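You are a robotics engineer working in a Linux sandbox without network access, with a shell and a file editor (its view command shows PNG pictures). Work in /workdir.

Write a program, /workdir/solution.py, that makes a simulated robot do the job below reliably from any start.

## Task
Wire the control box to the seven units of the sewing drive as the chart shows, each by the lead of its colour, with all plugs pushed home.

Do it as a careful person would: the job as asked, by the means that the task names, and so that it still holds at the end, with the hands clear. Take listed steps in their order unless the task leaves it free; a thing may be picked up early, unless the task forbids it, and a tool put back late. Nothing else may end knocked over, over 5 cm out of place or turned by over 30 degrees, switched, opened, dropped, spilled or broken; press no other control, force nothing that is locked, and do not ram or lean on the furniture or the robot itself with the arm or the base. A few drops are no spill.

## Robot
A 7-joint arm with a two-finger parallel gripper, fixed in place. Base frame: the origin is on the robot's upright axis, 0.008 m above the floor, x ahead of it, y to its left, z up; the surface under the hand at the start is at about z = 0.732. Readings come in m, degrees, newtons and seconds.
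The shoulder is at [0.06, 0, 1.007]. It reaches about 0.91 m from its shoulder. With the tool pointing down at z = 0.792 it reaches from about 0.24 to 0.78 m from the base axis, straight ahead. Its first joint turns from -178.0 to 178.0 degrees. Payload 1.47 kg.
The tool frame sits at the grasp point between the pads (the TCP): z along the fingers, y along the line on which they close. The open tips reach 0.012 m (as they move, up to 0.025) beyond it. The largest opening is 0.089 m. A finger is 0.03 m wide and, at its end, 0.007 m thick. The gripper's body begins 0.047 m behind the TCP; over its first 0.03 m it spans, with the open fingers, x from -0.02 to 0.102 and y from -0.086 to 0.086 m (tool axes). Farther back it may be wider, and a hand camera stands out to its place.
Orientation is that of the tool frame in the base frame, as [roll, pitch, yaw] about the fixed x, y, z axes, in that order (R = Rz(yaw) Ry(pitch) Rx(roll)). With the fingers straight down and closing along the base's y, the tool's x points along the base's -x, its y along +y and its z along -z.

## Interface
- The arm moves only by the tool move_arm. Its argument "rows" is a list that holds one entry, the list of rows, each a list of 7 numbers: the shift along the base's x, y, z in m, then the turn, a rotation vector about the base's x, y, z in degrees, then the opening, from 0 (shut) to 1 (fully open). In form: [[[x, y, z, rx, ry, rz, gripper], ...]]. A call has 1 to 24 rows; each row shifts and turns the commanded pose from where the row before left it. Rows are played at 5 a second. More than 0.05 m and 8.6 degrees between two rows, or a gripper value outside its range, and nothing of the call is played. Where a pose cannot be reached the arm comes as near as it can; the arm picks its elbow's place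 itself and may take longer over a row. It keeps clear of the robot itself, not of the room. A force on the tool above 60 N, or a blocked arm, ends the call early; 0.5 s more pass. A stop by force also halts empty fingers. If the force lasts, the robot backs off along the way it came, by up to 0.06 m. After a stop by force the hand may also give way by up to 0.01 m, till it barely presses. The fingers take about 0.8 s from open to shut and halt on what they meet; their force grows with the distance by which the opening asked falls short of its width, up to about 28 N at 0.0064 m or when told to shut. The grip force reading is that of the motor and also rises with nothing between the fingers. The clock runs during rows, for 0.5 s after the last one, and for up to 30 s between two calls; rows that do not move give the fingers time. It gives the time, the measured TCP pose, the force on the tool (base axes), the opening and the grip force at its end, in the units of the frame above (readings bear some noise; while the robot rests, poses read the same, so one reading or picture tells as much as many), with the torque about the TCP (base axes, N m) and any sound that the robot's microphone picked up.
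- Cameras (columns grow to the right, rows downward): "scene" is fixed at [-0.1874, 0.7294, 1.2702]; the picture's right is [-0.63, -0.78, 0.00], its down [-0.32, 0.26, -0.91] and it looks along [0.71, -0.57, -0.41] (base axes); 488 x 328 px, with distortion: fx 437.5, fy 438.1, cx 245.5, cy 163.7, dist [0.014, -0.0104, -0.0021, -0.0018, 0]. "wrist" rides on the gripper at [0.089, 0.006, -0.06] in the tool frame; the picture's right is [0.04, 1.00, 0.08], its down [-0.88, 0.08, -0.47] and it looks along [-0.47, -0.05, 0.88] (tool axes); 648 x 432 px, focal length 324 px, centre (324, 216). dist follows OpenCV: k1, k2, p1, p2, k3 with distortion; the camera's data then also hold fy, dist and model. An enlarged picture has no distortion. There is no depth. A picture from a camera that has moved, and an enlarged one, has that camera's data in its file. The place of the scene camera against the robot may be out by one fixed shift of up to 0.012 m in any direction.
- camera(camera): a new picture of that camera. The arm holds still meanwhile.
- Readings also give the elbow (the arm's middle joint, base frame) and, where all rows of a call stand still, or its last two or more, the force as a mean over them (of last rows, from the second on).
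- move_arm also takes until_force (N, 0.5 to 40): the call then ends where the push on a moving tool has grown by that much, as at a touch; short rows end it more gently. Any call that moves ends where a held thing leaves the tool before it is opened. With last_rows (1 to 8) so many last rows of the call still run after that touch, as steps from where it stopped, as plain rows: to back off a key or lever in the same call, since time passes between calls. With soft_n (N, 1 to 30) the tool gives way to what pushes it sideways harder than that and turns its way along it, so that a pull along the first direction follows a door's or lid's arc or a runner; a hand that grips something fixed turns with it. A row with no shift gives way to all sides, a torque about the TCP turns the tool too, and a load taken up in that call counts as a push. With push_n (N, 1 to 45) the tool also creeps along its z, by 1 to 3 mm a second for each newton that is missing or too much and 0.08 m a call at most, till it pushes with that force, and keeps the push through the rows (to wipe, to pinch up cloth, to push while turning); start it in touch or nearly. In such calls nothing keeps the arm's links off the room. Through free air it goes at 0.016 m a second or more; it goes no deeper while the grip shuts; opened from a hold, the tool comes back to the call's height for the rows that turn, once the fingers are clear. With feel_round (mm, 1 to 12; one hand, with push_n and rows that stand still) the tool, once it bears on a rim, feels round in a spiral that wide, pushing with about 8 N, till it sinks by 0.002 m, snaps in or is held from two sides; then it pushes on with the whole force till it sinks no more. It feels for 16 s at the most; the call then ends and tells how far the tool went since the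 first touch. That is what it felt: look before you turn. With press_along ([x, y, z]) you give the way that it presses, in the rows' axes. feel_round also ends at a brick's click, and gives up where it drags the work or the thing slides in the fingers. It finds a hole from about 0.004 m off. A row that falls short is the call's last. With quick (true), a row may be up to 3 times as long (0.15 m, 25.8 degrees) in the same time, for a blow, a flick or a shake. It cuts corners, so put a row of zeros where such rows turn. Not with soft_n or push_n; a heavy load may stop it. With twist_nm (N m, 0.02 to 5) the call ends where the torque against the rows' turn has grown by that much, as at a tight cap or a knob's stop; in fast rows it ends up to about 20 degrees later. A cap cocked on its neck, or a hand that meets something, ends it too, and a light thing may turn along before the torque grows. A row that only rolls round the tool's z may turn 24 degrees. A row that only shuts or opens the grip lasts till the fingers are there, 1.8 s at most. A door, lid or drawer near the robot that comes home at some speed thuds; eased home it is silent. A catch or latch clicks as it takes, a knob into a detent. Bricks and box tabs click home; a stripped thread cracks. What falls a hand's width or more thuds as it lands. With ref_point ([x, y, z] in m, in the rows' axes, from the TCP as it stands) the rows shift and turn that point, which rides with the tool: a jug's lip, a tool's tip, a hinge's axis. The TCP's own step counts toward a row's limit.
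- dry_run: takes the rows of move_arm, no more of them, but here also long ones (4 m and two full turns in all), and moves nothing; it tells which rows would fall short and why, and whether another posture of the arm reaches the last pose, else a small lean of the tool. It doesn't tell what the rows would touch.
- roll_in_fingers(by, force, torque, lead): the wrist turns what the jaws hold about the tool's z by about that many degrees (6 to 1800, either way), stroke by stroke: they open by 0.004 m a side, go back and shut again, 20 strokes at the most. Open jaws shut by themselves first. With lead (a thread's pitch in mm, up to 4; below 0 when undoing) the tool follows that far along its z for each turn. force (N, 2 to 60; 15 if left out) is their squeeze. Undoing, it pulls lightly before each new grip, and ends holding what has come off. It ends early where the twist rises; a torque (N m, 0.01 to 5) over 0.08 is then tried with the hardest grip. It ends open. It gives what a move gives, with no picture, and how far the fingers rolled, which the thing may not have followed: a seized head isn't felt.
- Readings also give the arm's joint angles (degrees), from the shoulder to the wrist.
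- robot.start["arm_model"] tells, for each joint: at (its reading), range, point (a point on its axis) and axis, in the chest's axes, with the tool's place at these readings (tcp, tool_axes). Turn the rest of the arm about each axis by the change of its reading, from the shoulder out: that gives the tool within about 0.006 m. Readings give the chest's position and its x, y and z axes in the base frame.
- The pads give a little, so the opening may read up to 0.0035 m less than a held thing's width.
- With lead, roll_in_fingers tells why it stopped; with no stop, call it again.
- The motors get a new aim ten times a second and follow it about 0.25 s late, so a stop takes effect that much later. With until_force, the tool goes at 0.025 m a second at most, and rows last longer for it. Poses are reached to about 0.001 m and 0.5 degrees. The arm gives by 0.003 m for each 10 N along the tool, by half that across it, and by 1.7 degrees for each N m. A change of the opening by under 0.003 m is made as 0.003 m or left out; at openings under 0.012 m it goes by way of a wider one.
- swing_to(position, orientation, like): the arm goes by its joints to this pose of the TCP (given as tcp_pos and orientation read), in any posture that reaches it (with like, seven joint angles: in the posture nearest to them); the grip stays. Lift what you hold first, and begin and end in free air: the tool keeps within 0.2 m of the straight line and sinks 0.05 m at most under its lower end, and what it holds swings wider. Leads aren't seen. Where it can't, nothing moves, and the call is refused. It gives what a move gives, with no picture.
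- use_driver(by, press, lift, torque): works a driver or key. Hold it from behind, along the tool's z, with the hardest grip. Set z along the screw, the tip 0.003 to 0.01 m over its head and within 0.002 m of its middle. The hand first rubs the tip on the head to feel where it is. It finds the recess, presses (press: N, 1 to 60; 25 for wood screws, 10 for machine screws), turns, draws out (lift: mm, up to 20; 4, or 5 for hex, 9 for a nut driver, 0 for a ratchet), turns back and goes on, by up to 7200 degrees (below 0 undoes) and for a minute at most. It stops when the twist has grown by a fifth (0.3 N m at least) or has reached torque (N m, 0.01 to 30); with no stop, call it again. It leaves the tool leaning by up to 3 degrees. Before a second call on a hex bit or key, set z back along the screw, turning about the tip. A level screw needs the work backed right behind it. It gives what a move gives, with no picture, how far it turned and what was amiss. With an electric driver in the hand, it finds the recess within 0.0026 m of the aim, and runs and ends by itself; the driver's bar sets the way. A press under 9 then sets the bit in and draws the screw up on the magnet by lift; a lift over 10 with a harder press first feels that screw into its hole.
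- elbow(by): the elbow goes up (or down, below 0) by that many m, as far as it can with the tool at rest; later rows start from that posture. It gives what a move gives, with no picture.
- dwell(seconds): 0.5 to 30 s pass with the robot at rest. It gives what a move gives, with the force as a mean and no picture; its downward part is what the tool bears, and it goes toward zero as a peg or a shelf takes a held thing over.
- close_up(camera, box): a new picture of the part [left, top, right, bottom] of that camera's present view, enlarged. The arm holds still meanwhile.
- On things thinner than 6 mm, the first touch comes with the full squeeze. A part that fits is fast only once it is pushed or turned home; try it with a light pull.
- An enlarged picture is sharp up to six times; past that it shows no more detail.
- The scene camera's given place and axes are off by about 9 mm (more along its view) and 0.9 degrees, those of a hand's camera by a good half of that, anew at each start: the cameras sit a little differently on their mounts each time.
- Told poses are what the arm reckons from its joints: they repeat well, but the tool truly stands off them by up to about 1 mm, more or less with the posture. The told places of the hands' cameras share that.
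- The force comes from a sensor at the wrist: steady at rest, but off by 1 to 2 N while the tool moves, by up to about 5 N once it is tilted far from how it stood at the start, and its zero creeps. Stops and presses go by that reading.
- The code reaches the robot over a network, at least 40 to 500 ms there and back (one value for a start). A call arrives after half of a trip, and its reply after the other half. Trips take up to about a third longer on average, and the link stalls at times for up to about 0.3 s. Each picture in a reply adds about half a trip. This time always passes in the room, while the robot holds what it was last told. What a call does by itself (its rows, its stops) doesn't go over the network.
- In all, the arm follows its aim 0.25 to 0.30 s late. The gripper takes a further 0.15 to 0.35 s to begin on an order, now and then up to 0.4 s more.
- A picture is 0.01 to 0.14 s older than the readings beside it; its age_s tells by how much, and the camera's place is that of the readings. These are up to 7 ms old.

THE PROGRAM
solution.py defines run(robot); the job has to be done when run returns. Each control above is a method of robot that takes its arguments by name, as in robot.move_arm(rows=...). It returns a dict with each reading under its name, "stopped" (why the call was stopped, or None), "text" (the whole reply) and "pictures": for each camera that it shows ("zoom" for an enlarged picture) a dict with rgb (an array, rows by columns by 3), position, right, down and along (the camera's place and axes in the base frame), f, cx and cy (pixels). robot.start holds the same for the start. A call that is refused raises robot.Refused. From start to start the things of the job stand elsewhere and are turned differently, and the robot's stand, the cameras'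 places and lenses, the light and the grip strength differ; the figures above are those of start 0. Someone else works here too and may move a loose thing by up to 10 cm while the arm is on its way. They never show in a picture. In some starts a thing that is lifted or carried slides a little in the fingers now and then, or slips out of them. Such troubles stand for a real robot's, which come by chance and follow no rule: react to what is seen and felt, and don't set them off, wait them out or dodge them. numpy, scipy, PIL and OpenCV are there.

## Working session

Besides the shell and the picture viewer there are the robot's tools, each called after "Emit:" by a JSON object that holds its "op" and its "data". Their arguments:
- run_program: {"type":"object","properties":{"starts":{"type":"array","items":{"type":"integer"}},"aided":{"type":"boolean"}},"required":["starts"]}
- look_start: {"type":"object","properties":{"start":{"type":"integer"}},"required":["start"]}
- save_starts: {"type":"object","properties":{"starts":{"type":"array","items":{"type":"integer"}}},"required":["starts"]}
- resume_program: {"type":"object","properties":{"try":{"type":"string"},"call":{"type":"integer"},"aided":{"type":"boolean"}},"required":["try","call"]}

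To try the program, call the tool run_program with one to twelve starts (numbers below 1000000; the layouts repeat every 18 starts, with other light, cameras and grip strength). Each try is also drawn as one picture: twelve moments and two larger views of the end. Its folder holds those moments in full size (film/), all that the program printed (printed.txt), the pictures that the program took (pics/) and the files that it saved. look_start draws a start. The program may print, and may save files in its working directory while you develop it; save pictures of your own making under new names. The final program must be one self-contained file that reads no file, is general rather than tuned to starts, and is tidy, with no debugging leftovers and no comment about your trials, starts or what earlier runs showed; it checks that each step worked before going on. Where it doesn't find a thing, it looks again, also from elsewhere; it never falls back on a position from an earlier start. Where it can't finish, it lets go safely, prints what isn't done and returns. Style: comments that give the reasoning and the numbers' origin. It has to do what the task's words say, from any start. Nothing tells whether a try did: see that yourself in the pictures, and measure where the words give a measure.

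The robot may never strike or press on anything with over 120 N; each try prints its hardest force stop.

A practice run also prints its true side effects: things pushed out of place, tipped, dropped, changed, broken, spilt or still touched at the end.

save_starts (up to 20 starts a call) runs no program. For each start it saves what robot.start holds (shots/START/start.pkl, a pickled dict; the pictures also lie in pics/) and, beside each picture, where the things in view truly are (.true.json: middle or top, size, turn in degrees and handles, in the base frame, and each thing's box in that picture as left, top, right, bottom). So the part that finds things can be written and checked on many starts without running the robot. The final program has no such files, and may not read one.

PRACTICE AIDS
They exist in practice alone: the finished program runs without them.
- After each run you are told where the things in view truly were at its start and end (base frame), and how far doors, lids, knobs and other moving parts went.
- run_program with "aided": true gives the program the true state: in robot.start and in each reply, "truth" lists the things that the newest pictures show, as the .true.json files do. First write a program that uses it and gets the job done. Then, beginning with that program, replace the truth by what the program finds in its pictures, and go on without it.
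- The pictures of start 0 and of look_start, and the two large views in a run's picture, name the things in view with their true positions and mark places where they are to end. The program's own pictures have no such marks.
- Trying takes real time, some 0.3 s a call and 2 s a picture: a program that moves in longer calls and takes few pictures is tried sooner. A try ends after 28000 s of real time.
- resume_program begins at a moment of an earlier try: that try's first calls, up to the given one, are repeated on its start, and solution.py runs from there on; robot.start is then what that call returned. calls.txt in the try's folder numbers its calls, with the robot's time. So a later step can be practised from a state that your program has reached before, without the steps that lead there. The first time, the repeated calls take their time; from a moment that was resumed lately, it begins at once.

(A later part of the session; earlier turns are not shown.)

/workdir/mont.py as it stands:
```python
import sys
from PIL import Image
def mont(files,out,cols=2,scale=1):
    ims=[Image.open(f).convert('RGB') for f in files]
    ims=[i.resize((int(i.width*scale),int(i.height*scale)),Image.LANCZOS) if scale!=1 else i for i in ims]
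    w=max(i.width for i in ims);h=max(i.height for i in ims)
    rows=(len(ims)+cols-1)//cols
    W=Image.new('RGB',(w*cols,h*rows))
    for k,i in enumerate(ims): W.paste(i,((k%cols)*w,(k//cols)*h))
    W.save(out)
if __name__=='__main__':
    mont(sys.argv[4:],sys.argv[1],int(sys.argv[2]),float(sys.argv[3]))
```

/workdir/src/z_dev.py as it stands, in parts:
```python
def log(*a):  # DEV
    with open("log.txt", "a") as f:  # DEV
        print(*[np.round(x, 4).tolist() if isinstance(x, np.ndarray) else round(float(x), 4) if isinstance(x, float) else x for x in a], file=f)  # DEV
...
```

Emit:
{"op": "run_program", "data": {"starts": [1,2,3,4,5,7,8,10,12,13], "aided": true}}

```text
start 1: the program ran to its end; ended at 1431 s after 753 calls; force stops 0; side effects: none; picture: runs/021_start1/film.png
truly, at the start (base frame, m): blue lead middle [0.409, 0.346, 0.742]; blue plug middle [0.485, 0.586, 0.744], turned -36.0 degrees; blue plug middle [0.427, 0.105, 0.744], turned -151.0 degrees; green lead middle [0.555, 0.265, 0.741]; green plug middle [0.579, 0.5, 0.744], turned 25.0 degrees; green plug middle [0.514, 0.023, 0.744], turned -176.0 degrees; yellow lead middle [0.358, 0.337, 0.742]; yellow plug middle [0.328, 0.574, 0.744], turned 48.0 degrees; yellow plug middle [0.309, 0.087, 0.745], turned 162.0 degrees; red lead middle [0.516, 0.172, 0.742]; red plug middle [0.578, 0.393, 0.744], turned -39.0 degrees; red plug middle [0.531, -0.063, 0.744], turned 147.0 degrees; white lead middle [0.33, 0.233, 0.741]; white plug middle [0.328, 0.488, 0.744], turned 0.0 degrees; white plug middle [0.329, -0.022, 0.744], turned -180.0 degrees; orange lead middle [0.429, 0.265, 0.743]
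truly, at the end (base frame, m): blue lead middle [0.5, 0.5, 0.759]; blue plug middle [0.632, 0.632, 0.781], turned -96.0 degrees; blue plug middle [0.601, 0.359, 0.781], turned -96.0 degrees; green lead middle [0.481, 0.369, 0.755]; green plug middle [0.611, 0.443, 0.781], turned -96.0 degrees; green plug middle [0.598, 0.326, 0.781], turned -96.0 degrees; yellow lead middle [0.52, 0.367, 0.769]; yellow plug middle [0.621, 0.527, 0.781], turned 84.0 degrees; yellow plug middle [0.594, 0.292, 0.781], turned -96.0 degrees; red lead middle [0.472, 0.165, 0.754]; red plug middle [0.588, 0.26, 0.781], turned -97.0 degrees; red plug middle [0.558, -0.003, 0.78], turned -99.0 degrees; white lead middle [0.465, 0.101, 0.762]; white plug middle [0.585, 0.226, 0.781], turned -97.0 degrees; white plug middle [0.55, -0.078, 0.781], turned -97.0 degrees; orange lead middle [0.447, 0.153, 0.756]

start 2: the program ran to its end; ended at 1319 s after 902 calls; force stops 0; side effects: none; picture: runs/021_start2/film.png
truly, at the start (base frame, m): blue lead middle [0.511, 0.142, 0.751]; blue plug middle [0.478, 0.387, 0.754], turned 29.0 degrees; blue plug middle [0.51, -0.109, 0.754], turned 169.0 degrees; green lead middle [0.6, -0.077, 0.753]; green plug middle [0.658, 0.169, 0.754], turned -30.0 degrees; green plug middle [0.549, -0.325, 0.754], turned 154.0 degrees; yellow lead middle [0.426, 0.058, 0.751]; yellow plug middle [0.455, 0.313, 0.754], turned -10.0 degrees; yellow plug middle [0.36, -0.188, 0.754], turned 154.0 degrees; red lead middle [0.503, -0.123, 0.751]; red plug middle [0.477, 0.122, 0.754], turned 23.0 degrees; red plug middle [0.456, -0.368, 0.754], turned -174.0 degrees; white lead middle [0.383, -0.001, 0.751]; white plug middle [0.43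, 0.246, 0.754], turned -4.0 degrees; white plug middle [0.334, -0.25, 0.754], turned 174.0 degrees; orange lead middle [0.581, -0.004, 0.751]
truly, at the end (base frame, m): blue lead middle [0.562, 0.233, 0.769]; blue plug middle [0.686, 0.384, 0.791], turned -94.0 degrees; blue plug middle [0.662, 0.113, 0.791], turned -95.0 degrees; green lead middle [0.56, 0.129, 0.768]; green plug middle [0.67, 0.195, 0.791], turned -95.0 degrees; green plug middle [0.659, 0.079, 0.791], turned -95.0 degrees; yellow lead middle [0.543, 0.175, 0.768]; yellow plug middle [0.677, 0.279, 0.791], turned -95.0 degrees; yellow plug middle [0.656, 0.045, 0.791], turned -95.0 degrees; red lead middle [0.528, -0.094, 0.766]; red plug middle [0.651, 0.011, 0.791], turned -95.0 degrees; red plug middle [0.627, -0.253, 0.791], turned -95.0 degrees; white lead middle [0.528, -0.16, 0.769]; white plug middle [0.648, -0.024, 0.791], turned -95.0 degrees; white plug middle [0.62, -0.328, 0.791], turned -95.0 degrees; orange lead middle [0.54, -0.067, 0.765]

start 3: the program ran to its end; ended at 1462 s after 945 calls; force stops 0; side effects: none; picture: runs/021_start3/film.png
truly, at the start (base frame, m): blue lead middle [0.423, 0.168, 0.742]; blue plug middle [0.416, 0.413, 0.745], turned -28.0 degrees; blue plug middle [0.412, -0.082, 0.745], turned 168.0 degrees; green lead middle [0.589, 0.022, 0.742]; green plug middle [0.595, 0.28, 0.745], turned -2.0 degrees; green plug middle [0.581, -0.236, 0.745], turned 178.0 degrees; yellow lead middle [0.388, 0.229, 0.742]; yellow plug middle [0.39, 0.475, 0.745], turned -30.0 degrees; yellow plug middle [0.376, -0.022, 0.745], turned 172.0 degrees; red lead middle [0.55, 0.133, 0.742]; red plug middle [0.596, 0.361, 0.745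], turned -44.0 degrees; red plug middle [0.578, -0.116, 0.745], turned 179.0 degrees; white lead middle [0.347, 0.107, 0.742]; white plug middle [0.347, 0.355, 0.745], turned 21.0 degrees; white plug middle [0.336, -0.144, 0.745], turned -169.0 degrees; orange lead middle [0.522, 0.323, 0.742]
truly, at the end (base frame, m): blue lead middle [0.491, 0.397, 0.759]; blue plug middle [0.612, 0.533, 0.782], turned -90.0 degrees; blue plug middle [0.609, 0.262, 0.782], turned -91.0 degrees; green lead middle [0.511, 0.229, 0.762]; green plug middle [0.61, 0.343, 0.782], turned -90.0 degrees; green plug middle [0.609, 0.227, 0.782], turned -89.0 degrees; yellow lead middle [0.485, 0.311, 0.76]; yellow plug middle [0.611, 0.428, 0.782], turned -91.0 degrees; yellow plug middle [0.609, 0.193, 0.783], turned -90.0 degrees; red lead middle [0.489, 0.032, 0.761]; red plug middle [0.606, 0.158, 0.782], turned -91.0 degrees; red plug middle [0.603, -0.107, 0.782], turned -90.0 degrees; white lead middle [0.493, -0.029, 0.762]; white plug middle [0.606, 0.123, 0.783], turned -91.0 degrees; white plug middle [0.603, -0.182, 0.782], turned -91.0 degrees; orange lead middle [0.488, 0.046, 0.756]

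start 4: the program ran to its end; ended at 1563 s after 854 calls; force stops 0; side effects: none; picture: runs/021_start4/film.png
truly, at the start (base frame, m): blue lead middle [0.315, 0.451, 0.743]; blue plug middle [0.124, 0.61, 0.746], turned 72.0 degrees; blue plug middle [0.444, 0.237, 0.746], turned -159.0 degrees; green lead middle [0.428, 0.407, 0.743]; green plug middle [0.265, 0.608, 0.746], turned 39.0 degrees; green plug middle [0.588, 0.203, 0.746], turned -142.0 degrees; yellow lead middle [0.208, 0.32, 0.745]; yellow plug middle [0.039, 0.488, 0.746], turned 79.0 degrees; yellow plug middle [0.348, 0.126, 0.746], turned -106.0 degrees; red lead middle [0.329, 0.397, 0.744]; red plug middle [0.118, 0.54, 0.746], turned 58.0 degrees; red plug middle [0.502, 0.216, 0.746], turned -149.0 degrees; white lead middle [0.279, 0.159, 0.742]; white plug middle [0.13, 0.344, 0.746], turned 66.0 degrees; white plug middle [0.434, -0.012, 0.746], turned -108.0 degrees; orange lead middle [0.371, 0.328, 0.745]
truly, at the end (base frame, m): blue lead middle [0.226, 0.523, 0.759]; blue plug middle [0.24, 0.698, 0.784], turned -52.0 degrees; blue plug middle [0.406, 0.486, 0.784], turned -52.0 degrees; green lead middle [0.363, 0.45, 0.759]; green plug middle [0.358, 0.549, 0.784], turned -52.0 degrees; green plug middle [0.428, 0.458, 0.785], turned -52.0 degrees; yellow lead middle [0.274, 0.453, 0.761]; yellow plug middle [0.305, 0.616, 0.784], turned -52.0 degrees; yellow plug middle [0.45, 0.431, 0.785], turned -53.0 degrees; red lead middle [0.465, 0.233, 0.759]; red plug middle [0.469, 0.402, 0.784], turned -55.0 degrees; red plug middle [0.633, 0.193, 0.784], turned -51.0 degrees; white lead middle [0.5, 0.185, 0.762]; white plug middle [0.492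, 0.374, 0.784], turned -52.0 degrees; white plug middle [0.679, 0.134, 0.784], turned -53.0 degrees; orange lead middle [0.432, 0.253, 0.757]

start 5: the program ran to its end; ended at 1931 s after 1074 calls; force stops 0; side effects: none; picture: runs/021_start5/film.png
truly, at the start (base frame, m): blue lead middle [0.425, 0.229, 0.739]; blue plug middle [0.521, 0.459, 0.741], turned -28.0 degrees; blue plug middle [0.394, -0.019, 0.741], turned 174.0 degrees; green lead middle [0.527, 0.122, 0.739]; green plug middle [0.514, 0.365, 0.741], turned 10.0 degrees; green plug middle [0.562, -0.126, 0.741], turned -171.0 degrees; yellow lead middle [0.374, 0.284, 0.738]; yellow plug middle [0.384, 0.542, 0.741], turned -3.0 degrees; yellow plug middle [0.36, 0.027, 0.741], turned 177.0 degrees; red lead middle [0.548, 0.005, 0.738]; red plug middle [0.589, 0.253, 0.741], turned -9.0 degrees; white lead middle [0.298, 0.054, 0.738]; white plug middle [0.302, 0.296, 0.741], turned -23.0 degrees; orange lead middle [0.476, 0.261, 0.738]; orange plug middle [0.476, 0.502, 0.741], turned -26.0 degrees; orange plug middle [0.528, 0.013, 0.741], turned -171.0 degrees
truly, at the end (base frame, m): blue lead middle [0.481, 0.374, 0.754]; blue plug middle [0.606, 0.511, 0.777], turned -94.0 degrees; blue plug middle [0.59, 0.238, 0.778], turned -93.0 degrees; green lead middle [0.508, 0.244, 0.764]; green plug middle [0.595, 0.321, 0.778], turned -94.0 degrees; green plug middle [0.588, 0.204, 0.777], turned -93.0 degrees; yellow lead middle [0.47, 0.299, 0.756]; yellow plug middle [0.6, 0.406, 0.777], turned -93.0 degrees; yellow plug middle [0.586, 0.17, 0.778], turned -93.0 degrees; red lead middle [0.491, 0.06, 0.76]; red plug middle [0.582, 0.136, 0.777],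 turned -94.0 degrees; red plug middle [0.566, -0.128, 0.777], turned -94.0 degrees; white lead middle [0.464, -0.035, 0.757]; white plug middle [0.58, 0.102, 0.778], turned -93.0 degrees; white plug middle [0.562, -0.203, 0.777], turned -94.0 degrees; orange lead middle [0.474, 0.062, 0.752]

start 7: the program ran to its end; ended at 1531 s after 1040 calls; force stops 0; side effects: none; picture: runs/021_start7/film.png
truly, at the start (base frame, m): blue lead middle [0.496, 0.203, 0.741]; blue plug middle [0.499, 0.453, 0.745], turned -13.0 degrees; blue plug middle [0.491, -0.043, 0.744], turned -162.0 degrees; green lead middle [0.581, 0.18, 0.741]; green plug middle [0.538, 0.435, 0.744], turned 9.0 degrees; green plug middle [0.62, -0.075, 0.744], turned -171.0 degrees; yellow lead middle [0.393, 0.239, 0.741]; yellow plug middle [0.354, 0.48, 0.744], turned -17.0 degrees; yellow plug middle [0.407, -0.01, 0.744], turned 163.0 degrees; red lead middle [0.536, 0.077, 0.741]; red plug middle [0.566, 0.331, 0.745], turned 4.0 degrees; red plug middle [0.497, -0.175, 0.744], turned 172.0 degrees; white lead middle [0.301, 0.068, 0.732]; white plug middle [0.347, 0.276, 0.746], turned -72.0 degrees; white plug middle [0.38, -0.165, 0.744], turned -158.0 degrees; orange lead middle [0.516, 0.311, 0.742]
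truly, at the end (base frame, m): blue lead middle [0.483, 0.425, 0.757]; blue plug middle [0.591, 0.556, 0.782], turned -87.0 degrees; blue plug middle [0.608, 0.286, 0.782], turned -86.0 degrees; green lead middle [0.575, 0.251, 0.759]; green plug middle [0.604, 0.366, 0.782], turned -86.0 degrees; green plug middle [0.61, 0.251, 0.782], turned -87.0 degrees; yellow lead middle [0.483, 0.323, 0.759]; yellow plug middle [0.598, 0.451, 0.782], turned -87.0 degrees; yellow plug middle [0.613, 0.216, 0.782], turned -86.0 degrees; red lead middle [0.506, 0.059, 0.757]; red plug middle [0.613, 0.182, 0.782], turned -82.0 degrees; red plug middle [0.629, -0.083, 0.782], turned -82.0 degrees; white lead middle [0.516, -0.023, 0.758]; white plug middle [0.615, 0.147, 0.782], turned -87.0 degrees; white plug middle [0.634, -0.158, 0.782], turned -87.0 degrees; orange lead middle [0.518, 0.108, 0.761]

start 8: the program ran to its end; ended at 1450 s after 848 calls; force stops 0; side effects: none; picture: runs/021_start8/film.png
truly, at the start (base frame, m): blue lead middle [0.241, 0.478, 0.746]; blue plug middle [0.103, 0.66, 0.748], turned 76.0 degrees; blue plug middle [0.348, 0.268, 0.748], turned -148.0 degrees; green lead middle [0.313, 0.515, 0.746]; green plug middle [0.153, 0.691, 0.748], turned 86.0 degrees; green plug middle [0.475, 0.334, 0.748], turned -113.0 degrees; yellow lead middle [0.149, 0.365, 0.746]; yellow plug middle [-0.041, 0.538, 0.748], turned 46.0 degrees; yellow plug middle [0.331, 0.184, 0.748], turned -132.0 degrees; red lead middle [0.435, 0.421, 0.745]; red plug middle [0.259, 0.606, 0.748], turned 43.0 degrees; red plug middle [0.607, 0.232, 0.748], turned -137.0 degrees; white lead middle [0.242, 0.275, 0.745]; white plug middle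 [0.057, 0.427, 0.748], turned 26.0 degrees; white plug middle [0.423, 0.117, 0.748], turned -153.0 degrees; orange lead middle [0.297, 0.454, 0.745]
truly, at the end (base frame, m): blue lead middle [0.202, 0.584, 0.777]; blue plug middle [0.103, 0.764, 0.785], turned -39.0 degrees; blue plug middle [0.311, 0.586, 0.784], turned -40.0 degrees; green lead middle [0.256, 0.481, 0.762]; green plug middle [0.248, 0.641, 0.784], turned -40.0 degrees; green plug middle [0.337, 0.564, 0.784], turned -40.0 degrees; yellow lead middle [0.192, 0.524, 0.765]; yellow plug middle [0.183, 0.696, 0.784], turned -41.0 degrees; yellow plug middle [0.362, 0.542, 0.785], turned -41.0 degrees; red lead middle [0.399, 0.364, 0.759]; red plug middle [0.387, 0.519, 0.784], turned -41.0 degrees; red plug middle [0.588, 0.346, 0.784], turned -41.0 degrees; white lead middle [0.458, 0.313, 0.762]; white plug middle [0.412, 0.497, 0.784], turned -41.0 degrees; white plug middle [0.645, 0.297, 0.784], turned -41.0 degrees; orange lead middle [0.373, 0.407, 0.766]

start 10: the program ran to its end; ended at 2059 s after 1071 calls; force stops 0; side effects: none; picture: runs/021_start10/film.png
truly, at the start (base frame, m): blue lead middle [0.324, 0.506, 0.747]; blue plug middle [0.123, 0.645, 0.747], turned 36.0 degrees; blue plug middle [0.506, 0.366, 0.747], turned -167.0 degrees; green lead middle [0.536, 0.362, 0.745]; green plug middle [0.384, 0.572, 0.747], turned 32.0 degrees; green plug middle [0.696, 0.16, 0.747], turned -141.0 degrees; yellow lead middle [0.273, 0.353, 0.744]; yellow plug middle [0.075, 0.519, 0.747], turned 46.0 degrees; yellow plug middle [0.455, 0.172, 0.747], turned -152.0 degrees; red lead middle [0.447, 0.363, 0.745]; red plug middle [0.303, 0.574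, 0.747], turned 37.0 degrees; red plug middle [0.595, 0.154, 0.747], turned -144.0 degrees; white lead middle [0.345, 0.234, 0.744]; white plug middle [0.144, 0.384, 0.747], turned 47.0 degrees; white plug middle [0.51, 0.05, 0.747], turned -152.0 degrees; orange lead middle [0.475, 0.418, 0.745]
truly, at the end (base frame, m): blue lead middle [0.339, 0.538, 0.77]; blue plug middle [0.248, 0.724, 0.786], turned -46.0 degrees; blue plug middle [0.427, 0.524, 0.786], turned -46.0 degrees; green lead middle [0.449, 0.388, 0.754]; green plug middle [0.389, 0.515, 0.747], turned -144.0 degrees; green plug middle [0.451, 0.499, 0.786], turned -48.0 degrees; yellow lead middle [0.31, 0.471, 0.762]; yellow plug middle [0.318, 0.647, 0.786], turned -48.0 degrees; yellow plug middle [0.475, 0.473, 0.786], turned -48.0 degrees; red lead middle [0.492, 0.305, 0.758]; red plug middle [0.497, 0.445, 0.785], turned -50.0 degrees; red plug middle [0.674, 0.248, 0.786], turned -49.0 degrees; white lead middle [0.553, 0.225, 0.763]; white plug middle [0.521, 0.418, 0.786], turned -48.0 degrees; white plug middle [0.725, 0.192, 0.786], turned -48.0 degrees; orange lead middle [0.499, 0.341, 0.76]
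Not done: the green lead is not in the unit for port 2.

start 12: the program ran to its end; ended at 1446 s after 913 calls; force stops 0; side effects: none; picture: runs/021_start12/film.png
truly, at the start (base frame, m): blue lead middle [0.198, 0.525, 0.74]; blue plug middle [0.022, 0.712, 0.743], turned 43.0 degrees; blue plug middle [0.371, 0.335, 0.743], turned -137.0 degrees; green lead middle [0.35, 0.556, 0.74]; green plug middle [0.49, 0.363, 0.743], turned 168.0 degrees; yellow lead middle [0.184, 0.428, 0.74]; yellow plug middle [-0.011, 0.579, 0.743], turned 58.0 degrees; yellow plug middle [0.351, 0.264, 0.743], turned -84.0 degrees; red lead middle [0.283, 0.466, 0.741]; red plug middle [0.092, 0.588, 0.743], turned 95.0 degrees; red plug middle [0.455, 0.29, 0.743], turned -123.0 degrees; white lead middle [0.24, 0.301, 0.74]; white plug middle [0.077, 0.492, 0.743], turned 27.0 degrees; white plug middle [0.396, 0.105, 0.743], turned -161.0 degrees; orange lead middle [0.294, 0.498, 0.74]; orange plug middle [0.115, 0.678, 0.743], turned 62.0 degrees
truly, at the end (base frame, m): blue lead middle [0.19, 0.623, 0.756]; blue plug middle [0.19, 0.802, 0.779], turned -49.0 degrees; blue plug middle [0.369, 0.594, 0.779], turned -49.0 degrees; green lead middle [0.315, 0.574, 0.755]; green plug middle [0.314, 0.659, 0.779], turned -50.0 degrees; green plug middle [0.391, 0.569, 0.779], turned -49.0 degrees; yellow lead middle [0.24, 0.554, 0.756]; yellow plug middle [0.259, 0.723, 0.779], turned -49.0 degrees; yellow plug middle [0.413, 0.543, 0.779], turned -49.0 degrees; red lead middle [0.428, 0.345, 0.755]; red plug middle [0.433, 0.517, 0.779], turned -50.0 degrees; red plug middle [0.605, 0.316, 0.779], turned -49.0 degrees; white lead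 middle [0.474, 0.3, 0.757]; white plug middle [0.455, 0.491, 0.779], turned -50.0 degrees; white plug middle [0.654, 0.259, 0.779], turned -50.0 degrees; orange lead middle [0.464, 0.317, 0.755]

start 13: the program ran to its end; ended at 1757 s after 1024 calls; force stops 0; side effects: none; picture: runs/021_start13/film.png
truly, at the start (base frame, m): blue lead middle [0.212, 0.512, 0.749]; blue plug middle [0.091, 0.723, 0.752], turned 1.0 degrees; blue plug middle [0.401, 0.345, 0.752], turned -114.0 degrees; green lead middle [0.388, 0.49, 0.749]; green plug middle [0.254, 0.699, 0.752], turned 43.0 degrees; green plug middle [0.564, 0.356, 0.752], turned -79.0 degrees; yellow lead middle [0.212, 0.409, 0.75]; yellow plug middle [0.031, 0.583, 0.752], turned 38.0 degrees; yellow plug middle [0.335, 0.19, 0.752], turned -162.0 degrees; red lead middle [0.403, 0.399, 0.749]; red plug middle [0.262, 0.612, 0.752], turned 34.0 degrees; red plug middle [0.551, 0.198, 0.752], turned -125.0 degrees; white lead middle [0.307, 0.281, 0.749]; white plug middle [0.114, 0.442, 0.752], turned 68.0 degrees; white plug middle [0.472, 0.09, 0.752], turned -125.0 degrees; orange lead middle [0.282, 0.547, 0.75]
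truly, at the end (base frame, m): blue lead middle [0.164, 0.613, 0.767]; blue plug middle [0.153, 0.791, 0.789], turned -45.0 degrees; blue plug middle [0.345, 0.599, 0.789], turned -45.0 degrees; green lead middle [0.26, 0.512, 0.764]; green plug middle [0.288, 0.657, 0.789], turned -45.0 degrees; green plug middle [0.37, 0.575, 0.789], turned -45.0 degrees; yellow lead middle [0.224, 0.544, 0.769]; yellow plug middle [0.228, 0.717, 0.789], turned -45.0 degrees; yellow plug middle [0.394, 0.551, 0.789], turned -45.0 degrees; red lead middle [0.417, 0.378, 0.767]; red plug middle [0.417, 0.525, 0.789], turned -45.0 degrees; red plug middle [0.604, 0.338, 0.789], turned -46.0 degrees; white lead middle [0.468, 0.32, 0.766]; white plug middle [0.441, 0.501, 0.789], turned -45.0 degrees; white plug middle [0.657, 0.285, 0.789], turned -46.0 degrees; orange lead middle [0.43, 0.332, 0.769]
```

```bash
cd /workdir; cp -r src src_v2; cat > ev.py <<'E'
import sys,glob,re,collections
for run in sorted(glob.glob('/workdir/runs/'+sys.argv[1]+'*'),key=lambda r:int(r.split('start')[-1])):
    T=open(run+'/log.txt').read().splitlines()
    L=[l for l in T if not l.startswith('    ')]
    c=collections.Counter()
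    for l in L:
        for k in ('=====','by body','by cord','REAR','CARRY HIGH','CARRY FAILED','SNAG','HELD FAST','plug in','TURN','UNSEATED','HOP','LOST'):
            if l.startswith(k): c[k]+=1
        if re.match(r'close \w+ \[\]',l): c['blind']+=1
        if l.startswith('RESULT') and l.endswith('False'): c['nosnap']+=1
        if l.startswith('plan') and ' True ' in l: c['edge']+=1
    hard=[l for l in T if 'stopped' in l and 'changed b' not in l and l.startswith('    ')]
    print(run.split('/')[-1],dict(c),'hard',len(hard) or '')
E
python3 ev.py 021; grep -v '^    \|^profile\|^seated' runs/021_start10/log.txt | grep -A12 '===== .*unit for port 2' | cut -c1-190 | grep -v '^stock' | head -90
```

```text
021_start1 {'=====': 14, 'plug in': 15, 'by body': 5, 'by cord': 1} hard 
021_start2 {'=====': 14, 'by body': 6, 'plug in': 14, 'by cord': 4, 'blind': 1, 'REAR': 2} hard 
021_start3 {'=====': 18, 'by body': 6, 'plug in': 14, 'by cord': 2, 'REAR': 2, 'edge': 1} hard 
021_start4 {'=====': 14, 'plug in': 14, 'by body': 5, 'by cord': 2, 'HELD FAST': 1, 'blind': 1, 'REAR': 2} hard 
021_start5 {'=====': 18, 'by cord': 6, 'by body': 12, 'plug in': 14, 'SNAG': 2, 'HELD FAST': 4, 'blind': 6, 'REAR': 2} hard 
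021_start7 {'=====': 16, 'plug in': 14, 'by body': 8, 'by cord': 8, 'HELD FAST': 2, 'blind': 3, 'edge': 3, 'REAR': 2} hard 
021_start8 {'=====': 14, 'by cord': 2, 'by body': 7, 'plug in': 14, 'edge': 1, 'REAR': 2} hard 
021_start10 {'=====': 24, 'plug in': 13, 'by cord': 10, 'by body': 10, 'blind': 9, 'edge': 6, 'REAR': 2, 'SNAG': 1, 'HELD FAST': 4} hard 
021_start12 {'=====': 15, 'plug in': 15, 'by body': 7, 'by cord': 2, 'edge': 3, 'REAR': 3, 'nosnap': 1} hard 1
021_start13 {'=====': 19, 'by cord': 10, 'blind': 3, 'by body': 11, 'plug in': 14, 'REAR': 2} hard 1
===== 71.1 the unit for port 2 green
close green [([0.1662, 0.0137, 0.006], 80, 0.9, '')]
plan 7 False None 0
===== 95.4 port 2 green
close green [([-0.3422, 0.0571, 0.006], -93, 0.87, '')]
plan 7 False (7, 8, 0) 0
take 7 8 False height 0.0004 width 0.0115 wanted 0.0118
plug in port 2 green [0.0204, 0.0, 0.026] 7 0.0
held green [0.04, 0.54, 1.0] -0.5 0.6859
RESULT port 2 green True
===== 179.4 the unit for port 2 green
close green [([0.2187, 0.0404, 0.006], 88, 0.87, '')]
plan 7 False (7, -16, 76) 0
===== 200.5 the unit for port 6 orange
close orange [([-0.2532, 0.0833, 0.006], -96, 0.93, '')]
plan 7 False (7, 0, 0) 0
take 7 0 False height 0.0006 width 0.0115 wanted 0.0118
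plug in the unit for port 6 orange [0.0209, 0.0, 0.024] 7 0.0
held orange [-0.08, 0.58, 0.0] -0.5 0.7066
RESULT the unit for port 6 orange True
===== 275.4 port 6 orange
--
===== 939.0 the unit for port 2 green
close green [([0.1471, 0.0454, 0.006], 78, 0.75, '')]
plan 7 False (7, -12, 221) 3
by cord 35 [-0.0521, 0.0478, 0.0022] [-0.0713, 0.0363, 0.0] [0.0721, 0.052, 0.006] -14.5093 -0.0392
take 0 -12 False height 0.0004 width 0.0036 wanted 0.0075
close green [([0.0682, 0.0296, 0.006], 80, 0.66, '')]
plan 7 False None 82
by cord 19 [-0.0525, 0.0481, 0.0022] [-0.1337, 0.1205, 0.0] [-0.092, 0.0909, 0.006] -31.9863 -0.0017
take 0 -12 False height 0.004 width 0.0 wanted 0.0075
===== 1015.9 port 6 orange
close orange [([0.1306, 0.0463, 0.006], 75, 0.93, '')]
plan 7 False (7, -12, 0) 1
--
===== 1142.9 the unit for port 2 green
close green [([0.0976, 0.054, 0.006], 76, 0.7, '')]
plan 7 False (7, -8, 92) 33
===== 1160.5 the unit for port 1 blue
close blue [([0.3274, 0.1992, 0.006], 109, 0.87, '')]
plan 10 False (10, 0, 0) 0
take 10 0 False height 0.0005 width 0.0148 wanted 0.0147
plug in the unit for port 1 blue [0.0206, -0.0, 0.0256] 10 0.0
held blue [2.48, 0.04, -0.5] 0.0 0.6263
RESULT the unit for port 1 blue True
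===== 1242.7 the unit for port 7 purple
--
===== 1634.1 the unit for port 2 green
close green [([0.1208, 0.0503, 0.006], 82, 0.86, '')]
plan 7 False (7, -12, 109) 0
by cord 21 [-0.0003, 0.0933, 0.0022] [-0.1425, 0.0727, 0.0] [-0.0258, 0.105, 0.006] 16.9875 0.0022
take 0 0 False height 0.0027 width 0.0029 wanted 0.0075
HELD FAST
close green []
close green []
===== 1690.7 the unit for port 5 white
close white [([-0.3006, 0.269, 0.006], -104, 1.02, '')]
plan 7 False (7, 0, 0) 0
take 7 0 False height 0.0004 width 0.0115 wanted 0.0118
--
===== 1859.2 the unit for port 2 green
close green [([0.1221, 0.0491, 0.006], 83, 0.85, '')]
plan 7 False (7, -12, 142) 0
by cord 22 [-0.0028, 0.0922, 0.0022] [-0.1425, 0.0727, 0.0] [-0.0241, 0.1013, 0.006] 23.9826 0.0004
take 0 0 False height 0.0004 width 0.0029 wanted 0.0075
HELD FAST
close green []
close green [([0.045, 0.0628, 0.006], -108, 0.51, '')]
plan 7 False (7, 4, 203) 75
by body 258 [-0.0066, 0.1953, 0.006] -20.0 0.021
take 0 0 True height 0.0358 width 0.0029 wanted 0.0118
===== 1947.1 the unit for port 2 green
close green [([0.1192, 0.0487, 0.006], 87, 0.88, '')]
plan 7 False (7, -12, 161) 0
by cord 21 [0.0007, 0.0888, 0.0022] [-0.1425, 0.0727, 0.0] [-0.025, 0.0995, 0.006] 31.9797 0.0034
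take 0 0 False height 0.0083 width 0.0023 wanted 0.0075
HELD FAST
close green []
close green []
===== 2003.8 the unit for port 2 green
close green [([0.1206, 0.048, 0.006], 84, 0.86, '')]
plan 7 False (7, -12, 113) 0
by cord 21 [0.0024, 0.0903, 0.0022] [-0.1425, 0.0727, 0.0] [-0.0234, 0.1009, 0.006] 34.9793 0.0016
take 0 0 False height 0.0063 width 0.0032 wanted 0.0075
HELD FAST
close green []
close green []
```

```bash
cd /workdir && cat > pic.py <<'E'
#!/usr/bin/env python3
"""pic.py RUN t0-t1[,t0-t1...] [cols scale]: montage of the program's pictures between robot times; z suffix = zooms only"""
import sys,glob,os
from mont import mont
run=glob.glob('/workdir/runs/'+sys.argv[1])[0]
calls=[l.split() for l in open(run+'/calls.txt')]
cs=[c for c in calls if len(c)>3 and c[3] in('camera','close_up')]
fs=sorted(glob.glob(run+'/pics/*.png'),key=lambda f:int(os.path.basename(f).split('_')[0]))
fs=[f for f in fs if not os.path.basename(f).startswith('000_')]
cs=cs[-len(fs):];fs=fs[-len(cs):];sel=[]
for r in sys.argv[2].split(','):
    z=r.endswith('z');t0,t1=map(float,r.rstrip('z').split('-'))
    sel+=[(c,f) for c,f in zip(cs,fs) if t0<=float(c[1])<=t1 and (not z or 'zoom' in f)]
print([(c[0],c[1]) for c,f in sel])
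mont([f for c,f in sel],'/workdir/v/m.png',int(sys.argv[3]) if len(sys.argv)>3 else 3,float(sys.argv[4]) if len(sys.argv)>4 else .62)
E
python3 pic.py 021_start10 72-96,172-192,932-1000,1135-1152,1628-1690 4 0.55
```

```text
[('39', '77.8'), ('44', '86.3'), ('46', '89.6'), ('50', '95.8'), ('87', '173.2'), ('89', '176.5'), ('91', '179.9'), ('93', '188.3'), ('477', '933.0'), ('481', '939.3'), ('483', '947.1'), ('499', '980.6'), ('582', '1136.7'), ('584', '1140.0'), ('586', '1143.3'), ('588', '1148.9'), ('857', '1628.5'), ('861', '1634.5'), ('863', '1641.7'), ('878', '1677.0'), ('879', '1677.8'), ('882', '1684.4'), ('884', '1687.8')]
```

View /workdir/v/m.png

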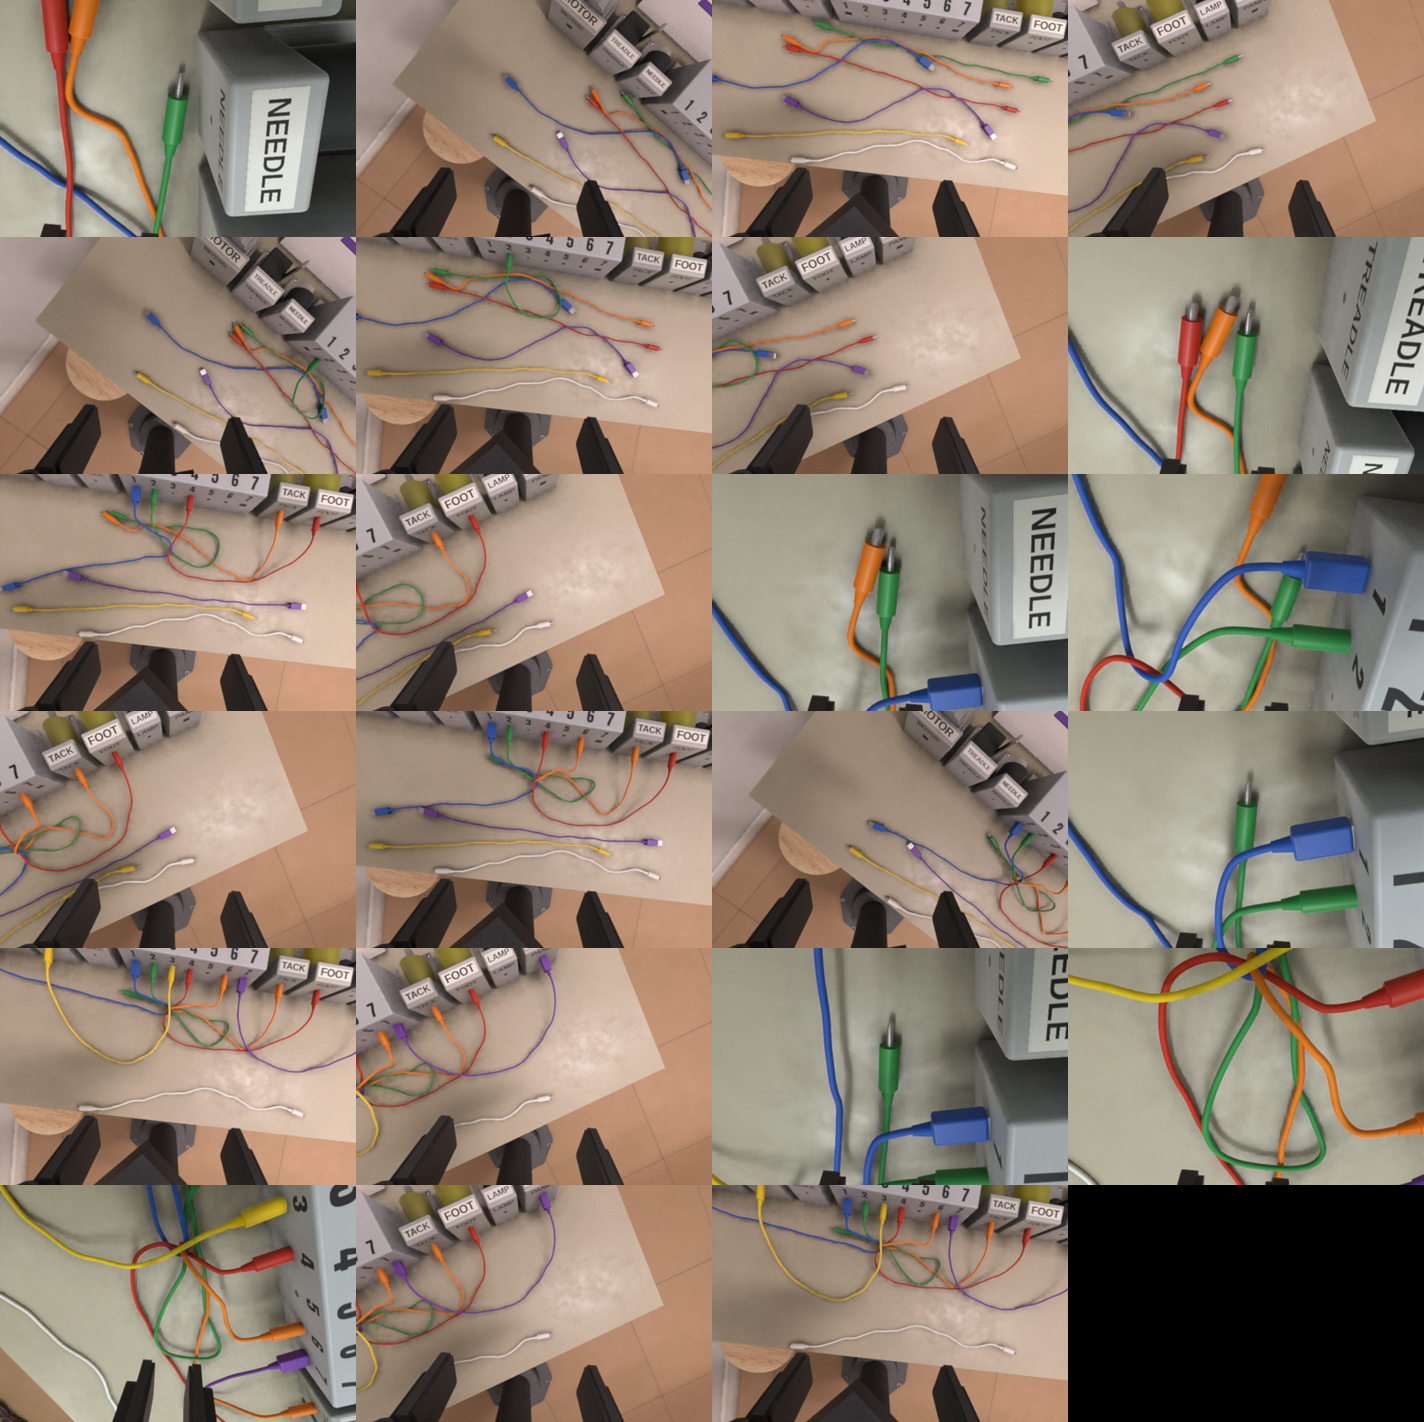

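```bash
cd /workdir && for s in 3 7 8 10 12; do echo == $s; grep -v '^    \|^profile\|^seated\|^stock' runs/021_start$s/log.txt | awk '/^=====/{h=$0} /^plan [0-9]+ True/{if(h!="")print h; h=""; print prev; print; n=3; next} n>0&&!/^close/{print; n--} {prev=$0}' | cut -c1-130; done; grep -h stopped runs/021_start*/log.txt | grep -v 'changed b' | cut -c1-300
```

```text
== 3
===== 840.2 port 7 purple
close purple [([-0.0743, 0.1331, 0.006], 74, 0.78, 'E')]
plan 7 True (7, 0, 0) 0
take 0 28 False height 0.0012 width 0.0084 wanted 0.016
plan 7 False (7, 0, 22) 0
take 7 0 False height 0.0007 width 0.0144 wanted 0.0143
== 7
===== 796.7 port 1 blue
close blue [([-0.0268, 0.2167, 0.006], -87, 0.97, 'E')]
plan 7 True (7, 0, 258) 0
by body 250 [0.0018, 0.248, 0.006] 0.0 0.0231
take 0 0 True height 0.0101 width 0.0 wanted 0.0116
by cord 20 [0.06, 0.1503, 0.0022] [0.1763, 0.0361, 0.0] [0.115, 0.1669, 0.006] 28.9913 0.0081
close blue [([0.1179, 0.1685, 0.006], -47, 0.84, 'E')]
plan 7 True (7, 0, 17) 0
by cord 10 [0.1854, 0.177, 0.0022] [0.1198, -0.0072, 0.0] [0.2303, 0.1745, 0.006] 9.9371 0.0181
take 0 0 False height 0.0004 width 0.0036 wanted 0.0075
close blue [([0.2377, 0.152, 0.006], -16, 0.96, 'E')]
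plan 7 True (7, 0, 45) 0
by body 47 [0.2021, 0.1729, 0.006] -60.0 0.017
take 0 0 True height 0.0046 width 0.0144 wanted 0.0116
plan 7 False (7, 0, 53) 0
== 8
===== 584.2 port 1 blue
close blue [([-0.0031, 0.2417, 0.006], -121, 0.87, 'E')]
plan 7 True (7, 0, 0) 0
take 0 28 False height 0.0002 width 0.0 wanted 0.016
plan 7 False (7, 0, 0) 0
take 7 0 False height 0.0005 width 0.0141 wanted 0.014
== 10
===== 518.1 port 1 blue
close blue [([-0.1585, 0.1601, 0.006], -101, 0.78, 'E')]
plan 7 True (7, 0, 167) 0
by cord 13 [-0.0697, 0.1411, 0.0022] [0.0291, 0.1369, 0.0] [-0.0719, 0.1938, 0.006] 60.0 -0.006
take 0 0 False height 0.0061 width 0.0 wanted 0.0075
by body 133 [-0.257, 0.2302, 0.006] 0.0 0.0174
===== 771.6 the unit for port 1 blue
close blue [([0.3631, 0.16, 0.006], 105, 0.89, 'E')]
plan 10 True (10, 0, 0) 6
by body 0 [0.3527, 0.1987, 0.006] 20.0 0.0271
take 0 0 False height 0.0008 width 0.0121 wanted 0.0119
close blue [([0.3547, 0.1988, 0.006], 120, 0.95, 'E')]
plan 10 True (10, 0, 0) 0
by body 0 [0.3397, 0.2248, 0.006] 20.0 0.0273
take 0 0 False height 0.0006 width 0.0121 wanted 0.0119
close blue [([0.3435, 0.227, 0.006], 130, 0.92, 'E')]
plan 10 True (10, 0, 0) 0
take 0 28 False height -0.0005 width 0.0144 wanted 0.016
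close blue [([0.349, 0.2259, 0.006], 120, 0.85, 'E')]
plan 10 True (10, 0, 0) 0
by body 0 [0.369, 0.1912, 0.006] -20.0 0.0271
take 0 0 False height 0.0008 width 0.0121 wanted 0.0119
close blue [([0.3677, 0.1912, 0.006], 101, 0.88, 'E')]
plan 10 True (10, 0, 0) 0
by body 0 [0.3601, 0.2304, 0.006] 20.0 0.0271
take 0 0 False height 0.0004 width 0.0121 wanted 0.0119
===== 939.0 the unit for port 2 green
== 12
===== 528.9 the unit for port 7 purple
close purple [([-0.2656, 0.1529, 0.006], -121, 0.97, 'E')]
plan 7 True (7, 0, 0) 0
by body 0 [-0.2538, 0.1924, 0.006] -20.0 0.0269
take 0 0 False height 0.0005 width 0.0113 wanted 0.0112
close purple [([-0.2552, 0.1923, 0.006], -141, 0.97, 'E')]
plan 7 True (7, 0, 0) 0
take 0 28 False height -0.0005 width 0.0137 wanted 0.016
plan 7 False (7, 0, 0) 0
take 7 0 False height 0.0003 width 0.0151 wanted 0.0138
===== 952.9 the unit for port 1 blue
close blue [([0.4124, 0.1978, 0.006], 91, 0.89, 'E')]
plan 34 True (34, 0, 0) 0
by body 0 [0.4107, 0.2678, 0.006] 20.0 0.0253
take 0 0 False height 0.0006 width 0.0139 wanted 0.0112
plan 34 False (34, 0, 0) 0
    mv 1217.9 [0.3942, 0.5224, 0.8096] [179.9, -6.1, 40.8] F [-0.3, -0.1, -0.2] M [0.01, -0.04, 0.0] w 0.0 [48, 36, 11, 96, -12, 44, 25]  stopped in row 1: the held thing left the tool; th 
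    mv 1583.4 [0.3747, 0.5279, 0.8205] [179.8, -6.4, 44.8] F [0.5, -0.5, 0.1] M [0.1, 0.05, -0.02] w 0.0 [43, 35, 20, 98, -18, 44, 26]  stopped in row 2: the held thing left the tool; th 
```

```bash
cd /workdir && cat > t26.py <<'E'
import glob,sys,re,numpy as np,collections
D=collections.defaultdict(list);bad=[]
for f in glob.glob(f'runs/{sys.argv[1]}*/log.txt'):
    for l in open(f):
        if l.startswith('seated'):
            i=l.index('[');c=l[:i].split()[-1];v=eval(l[i:],{'np':np})
            if not v: D['none'].append((0,0));continue
            b=max(v);D[c].append(b)
            if b[0]<.5 or abs(b[1])>2: bad.append((f[5:16],l[7:i],b[0],float(b[1])))
for c,v in D.items():
    v=np.array(v);print(c,len(v),np.percentile(v[:,0],[0,1,5,50]).round(2),np.percentile(v[:,1],[0,1,5,50,95,99,100]).round(1))
print(collections.Counter(b[:2] for b in bad).most_common(12)); print(bad[::12][:20])
E
python3 t26.py 021; for s in 4 5 12; do grep -v '^    ' runs/021_start$s/log.txt | grep -A3 '^REAR' | grep -v 'REAR\|regrip\|^--' | awk 'NR%2==0' | cut -c1-330; done
```

```text
red 226 [0.88 0.9  0.93 0.96] [-1.  -1.  -1.   0.   1.   1.5  2. ]
orange 233 [0.8  0.81 0.85 0.93] [-2.  -1.5 -1.5 -0.5  1.   1.   1.5]
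green 239 [0.79 0.79 0.81 0.91] [-1.  -1.  -0.5  0.   1.   1.5  2. ]
blue 169 [0.75 0.75 0.77 0.97] [-0.5  0.3  0.5  1.5  2.5  2.5  3. ]
purple 107 [0.78 0.78 0.79 0.9 ] [0.  0.  0.5 1.  2.5 3.  3. ]
white 46 [1.04 1.04 1.04 1.12] [-1.  -0.8  0.   1.   1.5  2.   2. ]
yellow 67 [0.76 0.77 0.8  0.9 ] [-1.6 -1.6 -1.5  0.   1.   1.   1. ]
none 85 [0. 0. 0. 0.] [0. 0. 0. 0. 0. 0. 0.]
[(('021_start12', 'port 7 purple '), 6), (('021_start12', 'port 1 blue '), 4), (('021_start13', 'port 1 blue '), 4), (('021_start13', 'port 7 purple '), 2), (('021_start10', 'port 7 purple '), 1), (('021_start10', 'the unit for port 7 purple '), 1), (('021_start2/', 'port 1 blue '), 1), (('021_start8/', 'port 1 blue '), 1)]
[('021_start10', 'port 7 purple ', 0.78, 3.0), ('021_start2/', 'port 1 blue ', 0.76, 2.5)]
profile 3.7:6(1,1) 3.3:9(1,1) 2.8:9(0,0) 2.6:13(2,2) 2.2:13(1,1) -1.6:9(-0,-1)S -1.7:11(-0,0)S -1.7:14(-1,2)S -1.9:16(-1,1)S [-0.3, -1.9, 1.0]
profile 4.5:8(-1,1) 4.3:10(-1,1) 4.2:12(-1,1) 3.6:16(-1,2) 3.4:16(-0,1) 3.4:19(-1,2) 3.3:21(-1,3) 3.2:24(-1,3) 3.0:28(-1,3) 2.9:28(-1,2) 2.8:31(-1,3) -2.3:24(-0,1)S -2.3:28(-1,2)S -2.4:30(-1,2)S -2.5:31(-2,1)S [-0.3, -2.5, 0.8]
profile 5.0:9(1,2) 4.9:11(1,1) 4.3:13(1,2) 4.2:15(0,1) 3.8:16(1,2) 3.7:18(0,2) 3.6:21(1,3) 2.6:22(0,2) 2.5:22(0,1) -1.6:20(0,1)S -1.7:22(1,2)S -1.8:24(1,2)S -1.9:25(1,2)S -2.1:29(2,3)S [-0.3, -2.1, 1.6]
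profile 4.3:7(-0,1) 4.2:9(-0,1) 4.0:12(-1,2) 3.7:13(-0,1) 3.5:15(-1,2) 3.1:17(-1,1) 2.9:20(-1,1) 2.8:21(-0,2) 2.7:24(-1,2) 2.6:27(-1,3) 1.2:26(-0,0) 1.1:29(-1,2) -2.7:24(-0,1)S -2.7:27(-0,2)S -2.8:30(-0,3)S -2.9:31(-0,2)S [0.0, -2.9, -0.3]
profile -6.1:-0(0,0) [1.2, -6.1, -3.0]
profile 4.6:8(1,2) 4.5:10(1,2) 4.3:12(1,2) 4.1:14(1,1) 4.0:16(2,2) 4.0:17(1,2) 3.2:21(2,3) 3.1:21(0,2) -1.5:16(-1,3)S -1.6:19(0,3)S -1.7:22(-1,4)S -1.8:24(-0,5)S [0.4, -1.8, 3.5]
profile 4.5:8(-1,1) 4.3:10(-1,1) 4.3:15(-2,4) 4.2:16(-1,3) 4.1:18(-1,3) 3.8:21(-1,3) 2.6:22(-1,2) 2.4:23(-1,2) 2.3:27(-1,3) 2.1:27(-1,2) -2.2:24(-1,6)S -2.3:29(-2,8)S -2.5:31(-2,10)S [-0.4, -2.5, 4.8]
```

```bash
cd /workdir && ls runs/021_start12 | grep -v pkl; grep -v '^    \|^seated\|^stock' runs/021_start12/log.txt | grep -B12 -A8 'RESULT.*False' | cut -c1-300; grep -B8 -A6 'held thing left' runs/021_start12/log.txt | cut -c1-200
```

```text
calls.txt
film
film.png
log.txt
pics
printed.txt
solution.py
take 0 28 False height -0.0005 width 0.0137 wanted 0.016
close purple [([-0.2663, 0.1832, 0.006], -139, 0.94, '')]
plan 7 False (7, 0, 0) 0
take 7 0 False height 0.0003 width 0.0151 wanted 0.0138
plug in the unit for port 7 purple [0.0209, -0.0, 0.0241] 7 0.0
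held purple [4.44, -0.42, -4.0] 19.5 0.5148
profile 13.7:0(0,-0) 12.6:0(0,-0) 10.7:-0(0,0) 9.0:-0(0,-0) [0.8, 9.0, -0.3]
profile 8.1:-0(-0,-0) 7.4:3(-1,-1) 6.3:5(-1,-1) 6.3:8(1,1) 6.3:8(1,1) 6.2:5(-1,-2) 6.1:8(0,-0) 6.1:8(0,-0) 6.1:8(1,-0) [0.1, 6.1, -2.8]
REAR PUSH
regrip 0.0139 [-0.05, 0.25, 0.06]
profile 10.3:-0(0,-0) 8.7:-0(0,-0) 7.2:-0(0,0) 5.4:-0(0,0) 4.2:-0(-0,0) 3.0:-0(0,0) 1.2:0(0,0) -0.1:0(0,0) -2.5:-0(0,0) -3.5:-0(-0,0) -5.1:-0(0,0) [1.7, -5.1, -2.9]
profile -6.1:-0(0,0) [1.2, -6.1, -3.0]
RESULT the unit for port 7 purple False
===== 685.8 the unit for port 7 purple
close purple [([-0.4227, 0.107, 0.006], -46, 0.85, '')]
plan 7 False (7, 0, 0) 0
take 7 0 False height 0.0001 width 0.0139 wanted 0.0138
plug in the unit for port 7 purple [0.0209, 0.0, 0.0238] 7 0.0
held purple [-0.8, 0.0, 0.5] 0.0 0.7051
profile 13.7:1(0,-0) 12.2:1(0,0) 11.6:4(1,1) 11.3:4(0,1) 10.2:5(1,1) 10.1:5(0,1) 10.1:5(0,1) [-0.1, 10.1, -0.2]
profile -1.6:4(0,-0) [0.1, -1.6, -0.1]
    mv 1211.7 [0.386, 0.5209, 0.8011] [179.8, -3.9, 41.2] F [-19.6, -17.8, 3.1] M [-0.32, 0.35, -0.04] w 0.0065 [49, 37, 12, 95, -12, 46, 24]   
    mv 1212.8 [0.3862, 0.521, 0.8012] [179.8, -3.7, 41.3] F [-20.3, -18.1, 2.4] M [-0.32, 0.38, -0.03] w 0.0065 [49, 37, 12, 95, -12, 46, 24]   
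    mv 1213.9 [0.3898, 0.5234, 0.8062] [179.9, -4.3, 41.2] F [-18.0, -16.1, 5.5] M [-0.31, 0.31, 0.0] w 0.0 [48, 37, 12, 94, -12, 46, 24]   {'heard': 'snap'}
    mv 1215.0 [0.3897, 0.5236, 0.8059] [179.7, -4.1, 41.2] F [-20.5, -20.3, 8.1] M [-0.37, 0.34, -0.04] w 0.0 [49, 37, 12, 94, -12, 46, 24]   
    mv 1216.1 [0.3898, 0.5238, 0.8057] [179.7, -4.0, 41.2] F [-22.2, -21.8, 9.4] M [-0.42, 0.35, -0.03] w 0.0 [49, 37, 12, 94, -12, 46, 24]   
profile 4.5:8(-1,1) 4.3:10(-1,1) 4.3:15(-2,4) 4.2:16(-1,3) 4.1:18(-1,3) 3.8:21(-1,3) 2.6:22(-1,2) 2.4:23(-1,2) 2.3:27(-1,3) 2.1:27(-1,2) -2.2:24(-1,6)S -2.3:29(-2,8)S -2.5:31(-2,10)S [-0.4, -2.5, 4.8]
RESULT port 3 yellow True
    mv 1217.2 [0.3899, 0.5225, 0.8072] [-179.9, -5.3, 41.2] F [-6.7, -1.9, -2.1] M [-0.08, 0.15, 0.04] w 0.0 [48, 36, 12, 96, -12, 44, 24]   
    mv 1217.9 [0.3942, 0.5224, 0.8096] [179.9, -6.1, 40.8] F [-0.3, -0.1, -0.2] M [0.01, -0.04, 0.0] w 0.0 [48, 36, 11, 96, -12, 44, 25]  stopped in row 1: the held thing left the tool; th 
    mv 1219.6 [0.3942, 0.5226, 0.8093] [179.9, -6.2, 40.8] F [-0.1, 0.2, 0.2] M [-0.01, -0.02, -0.01] w 0.018 [48, 36, 11, 96, -12, 43, 25]   
    mv 1221.7 [0.3927, 0.522, 0.8396] [179.9, -6.2, 40.8] F [-0.3, 0.1, -0.4] M [0.0, -0.07, 0.0] w 0.018 [48, 33, 12, 96, -11, 47, 24] {'until_force': 5}  
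    mv 1224.2 [0.393, 0.5214, 0.8732] [-179.9, -5.8, 40.7] F [-0.1, -0.2, -0.3] M [0.04, -0.02, -0.01] w 0.018 [48, 30, 13, 94, -10, 52, 23] {'until_force': 5}  
    mv 1225.3 [0.3927, 0.5215, 0.8976] [-179.9, 0.1, 40.7] F [-0.2, 0.0, -0.3] M [0.01, -0.03, -0.02] w 0.018 [47, 33, 13, 84, -8, 64, 21]   
    mv 1228.2 [0.1208, 0.6082, 1.0231] [179.8, -25.3, 78.9] F [0.1, 0.4, -0.6] M [-0.01, 0.0, 0.05] w 0.0883 [58, 10, 28, 107, -12, 40, 14]   
    mv 1230.9 [0.3035, 0.359, 1.023] [-179.8, -25.5, 49.8] F [-0.2, 0.2, -0.2] M [-0.02, -0.05, 0.02] w 0.0883 [45, -27, 11, 142, 4, 39, 4]   
```

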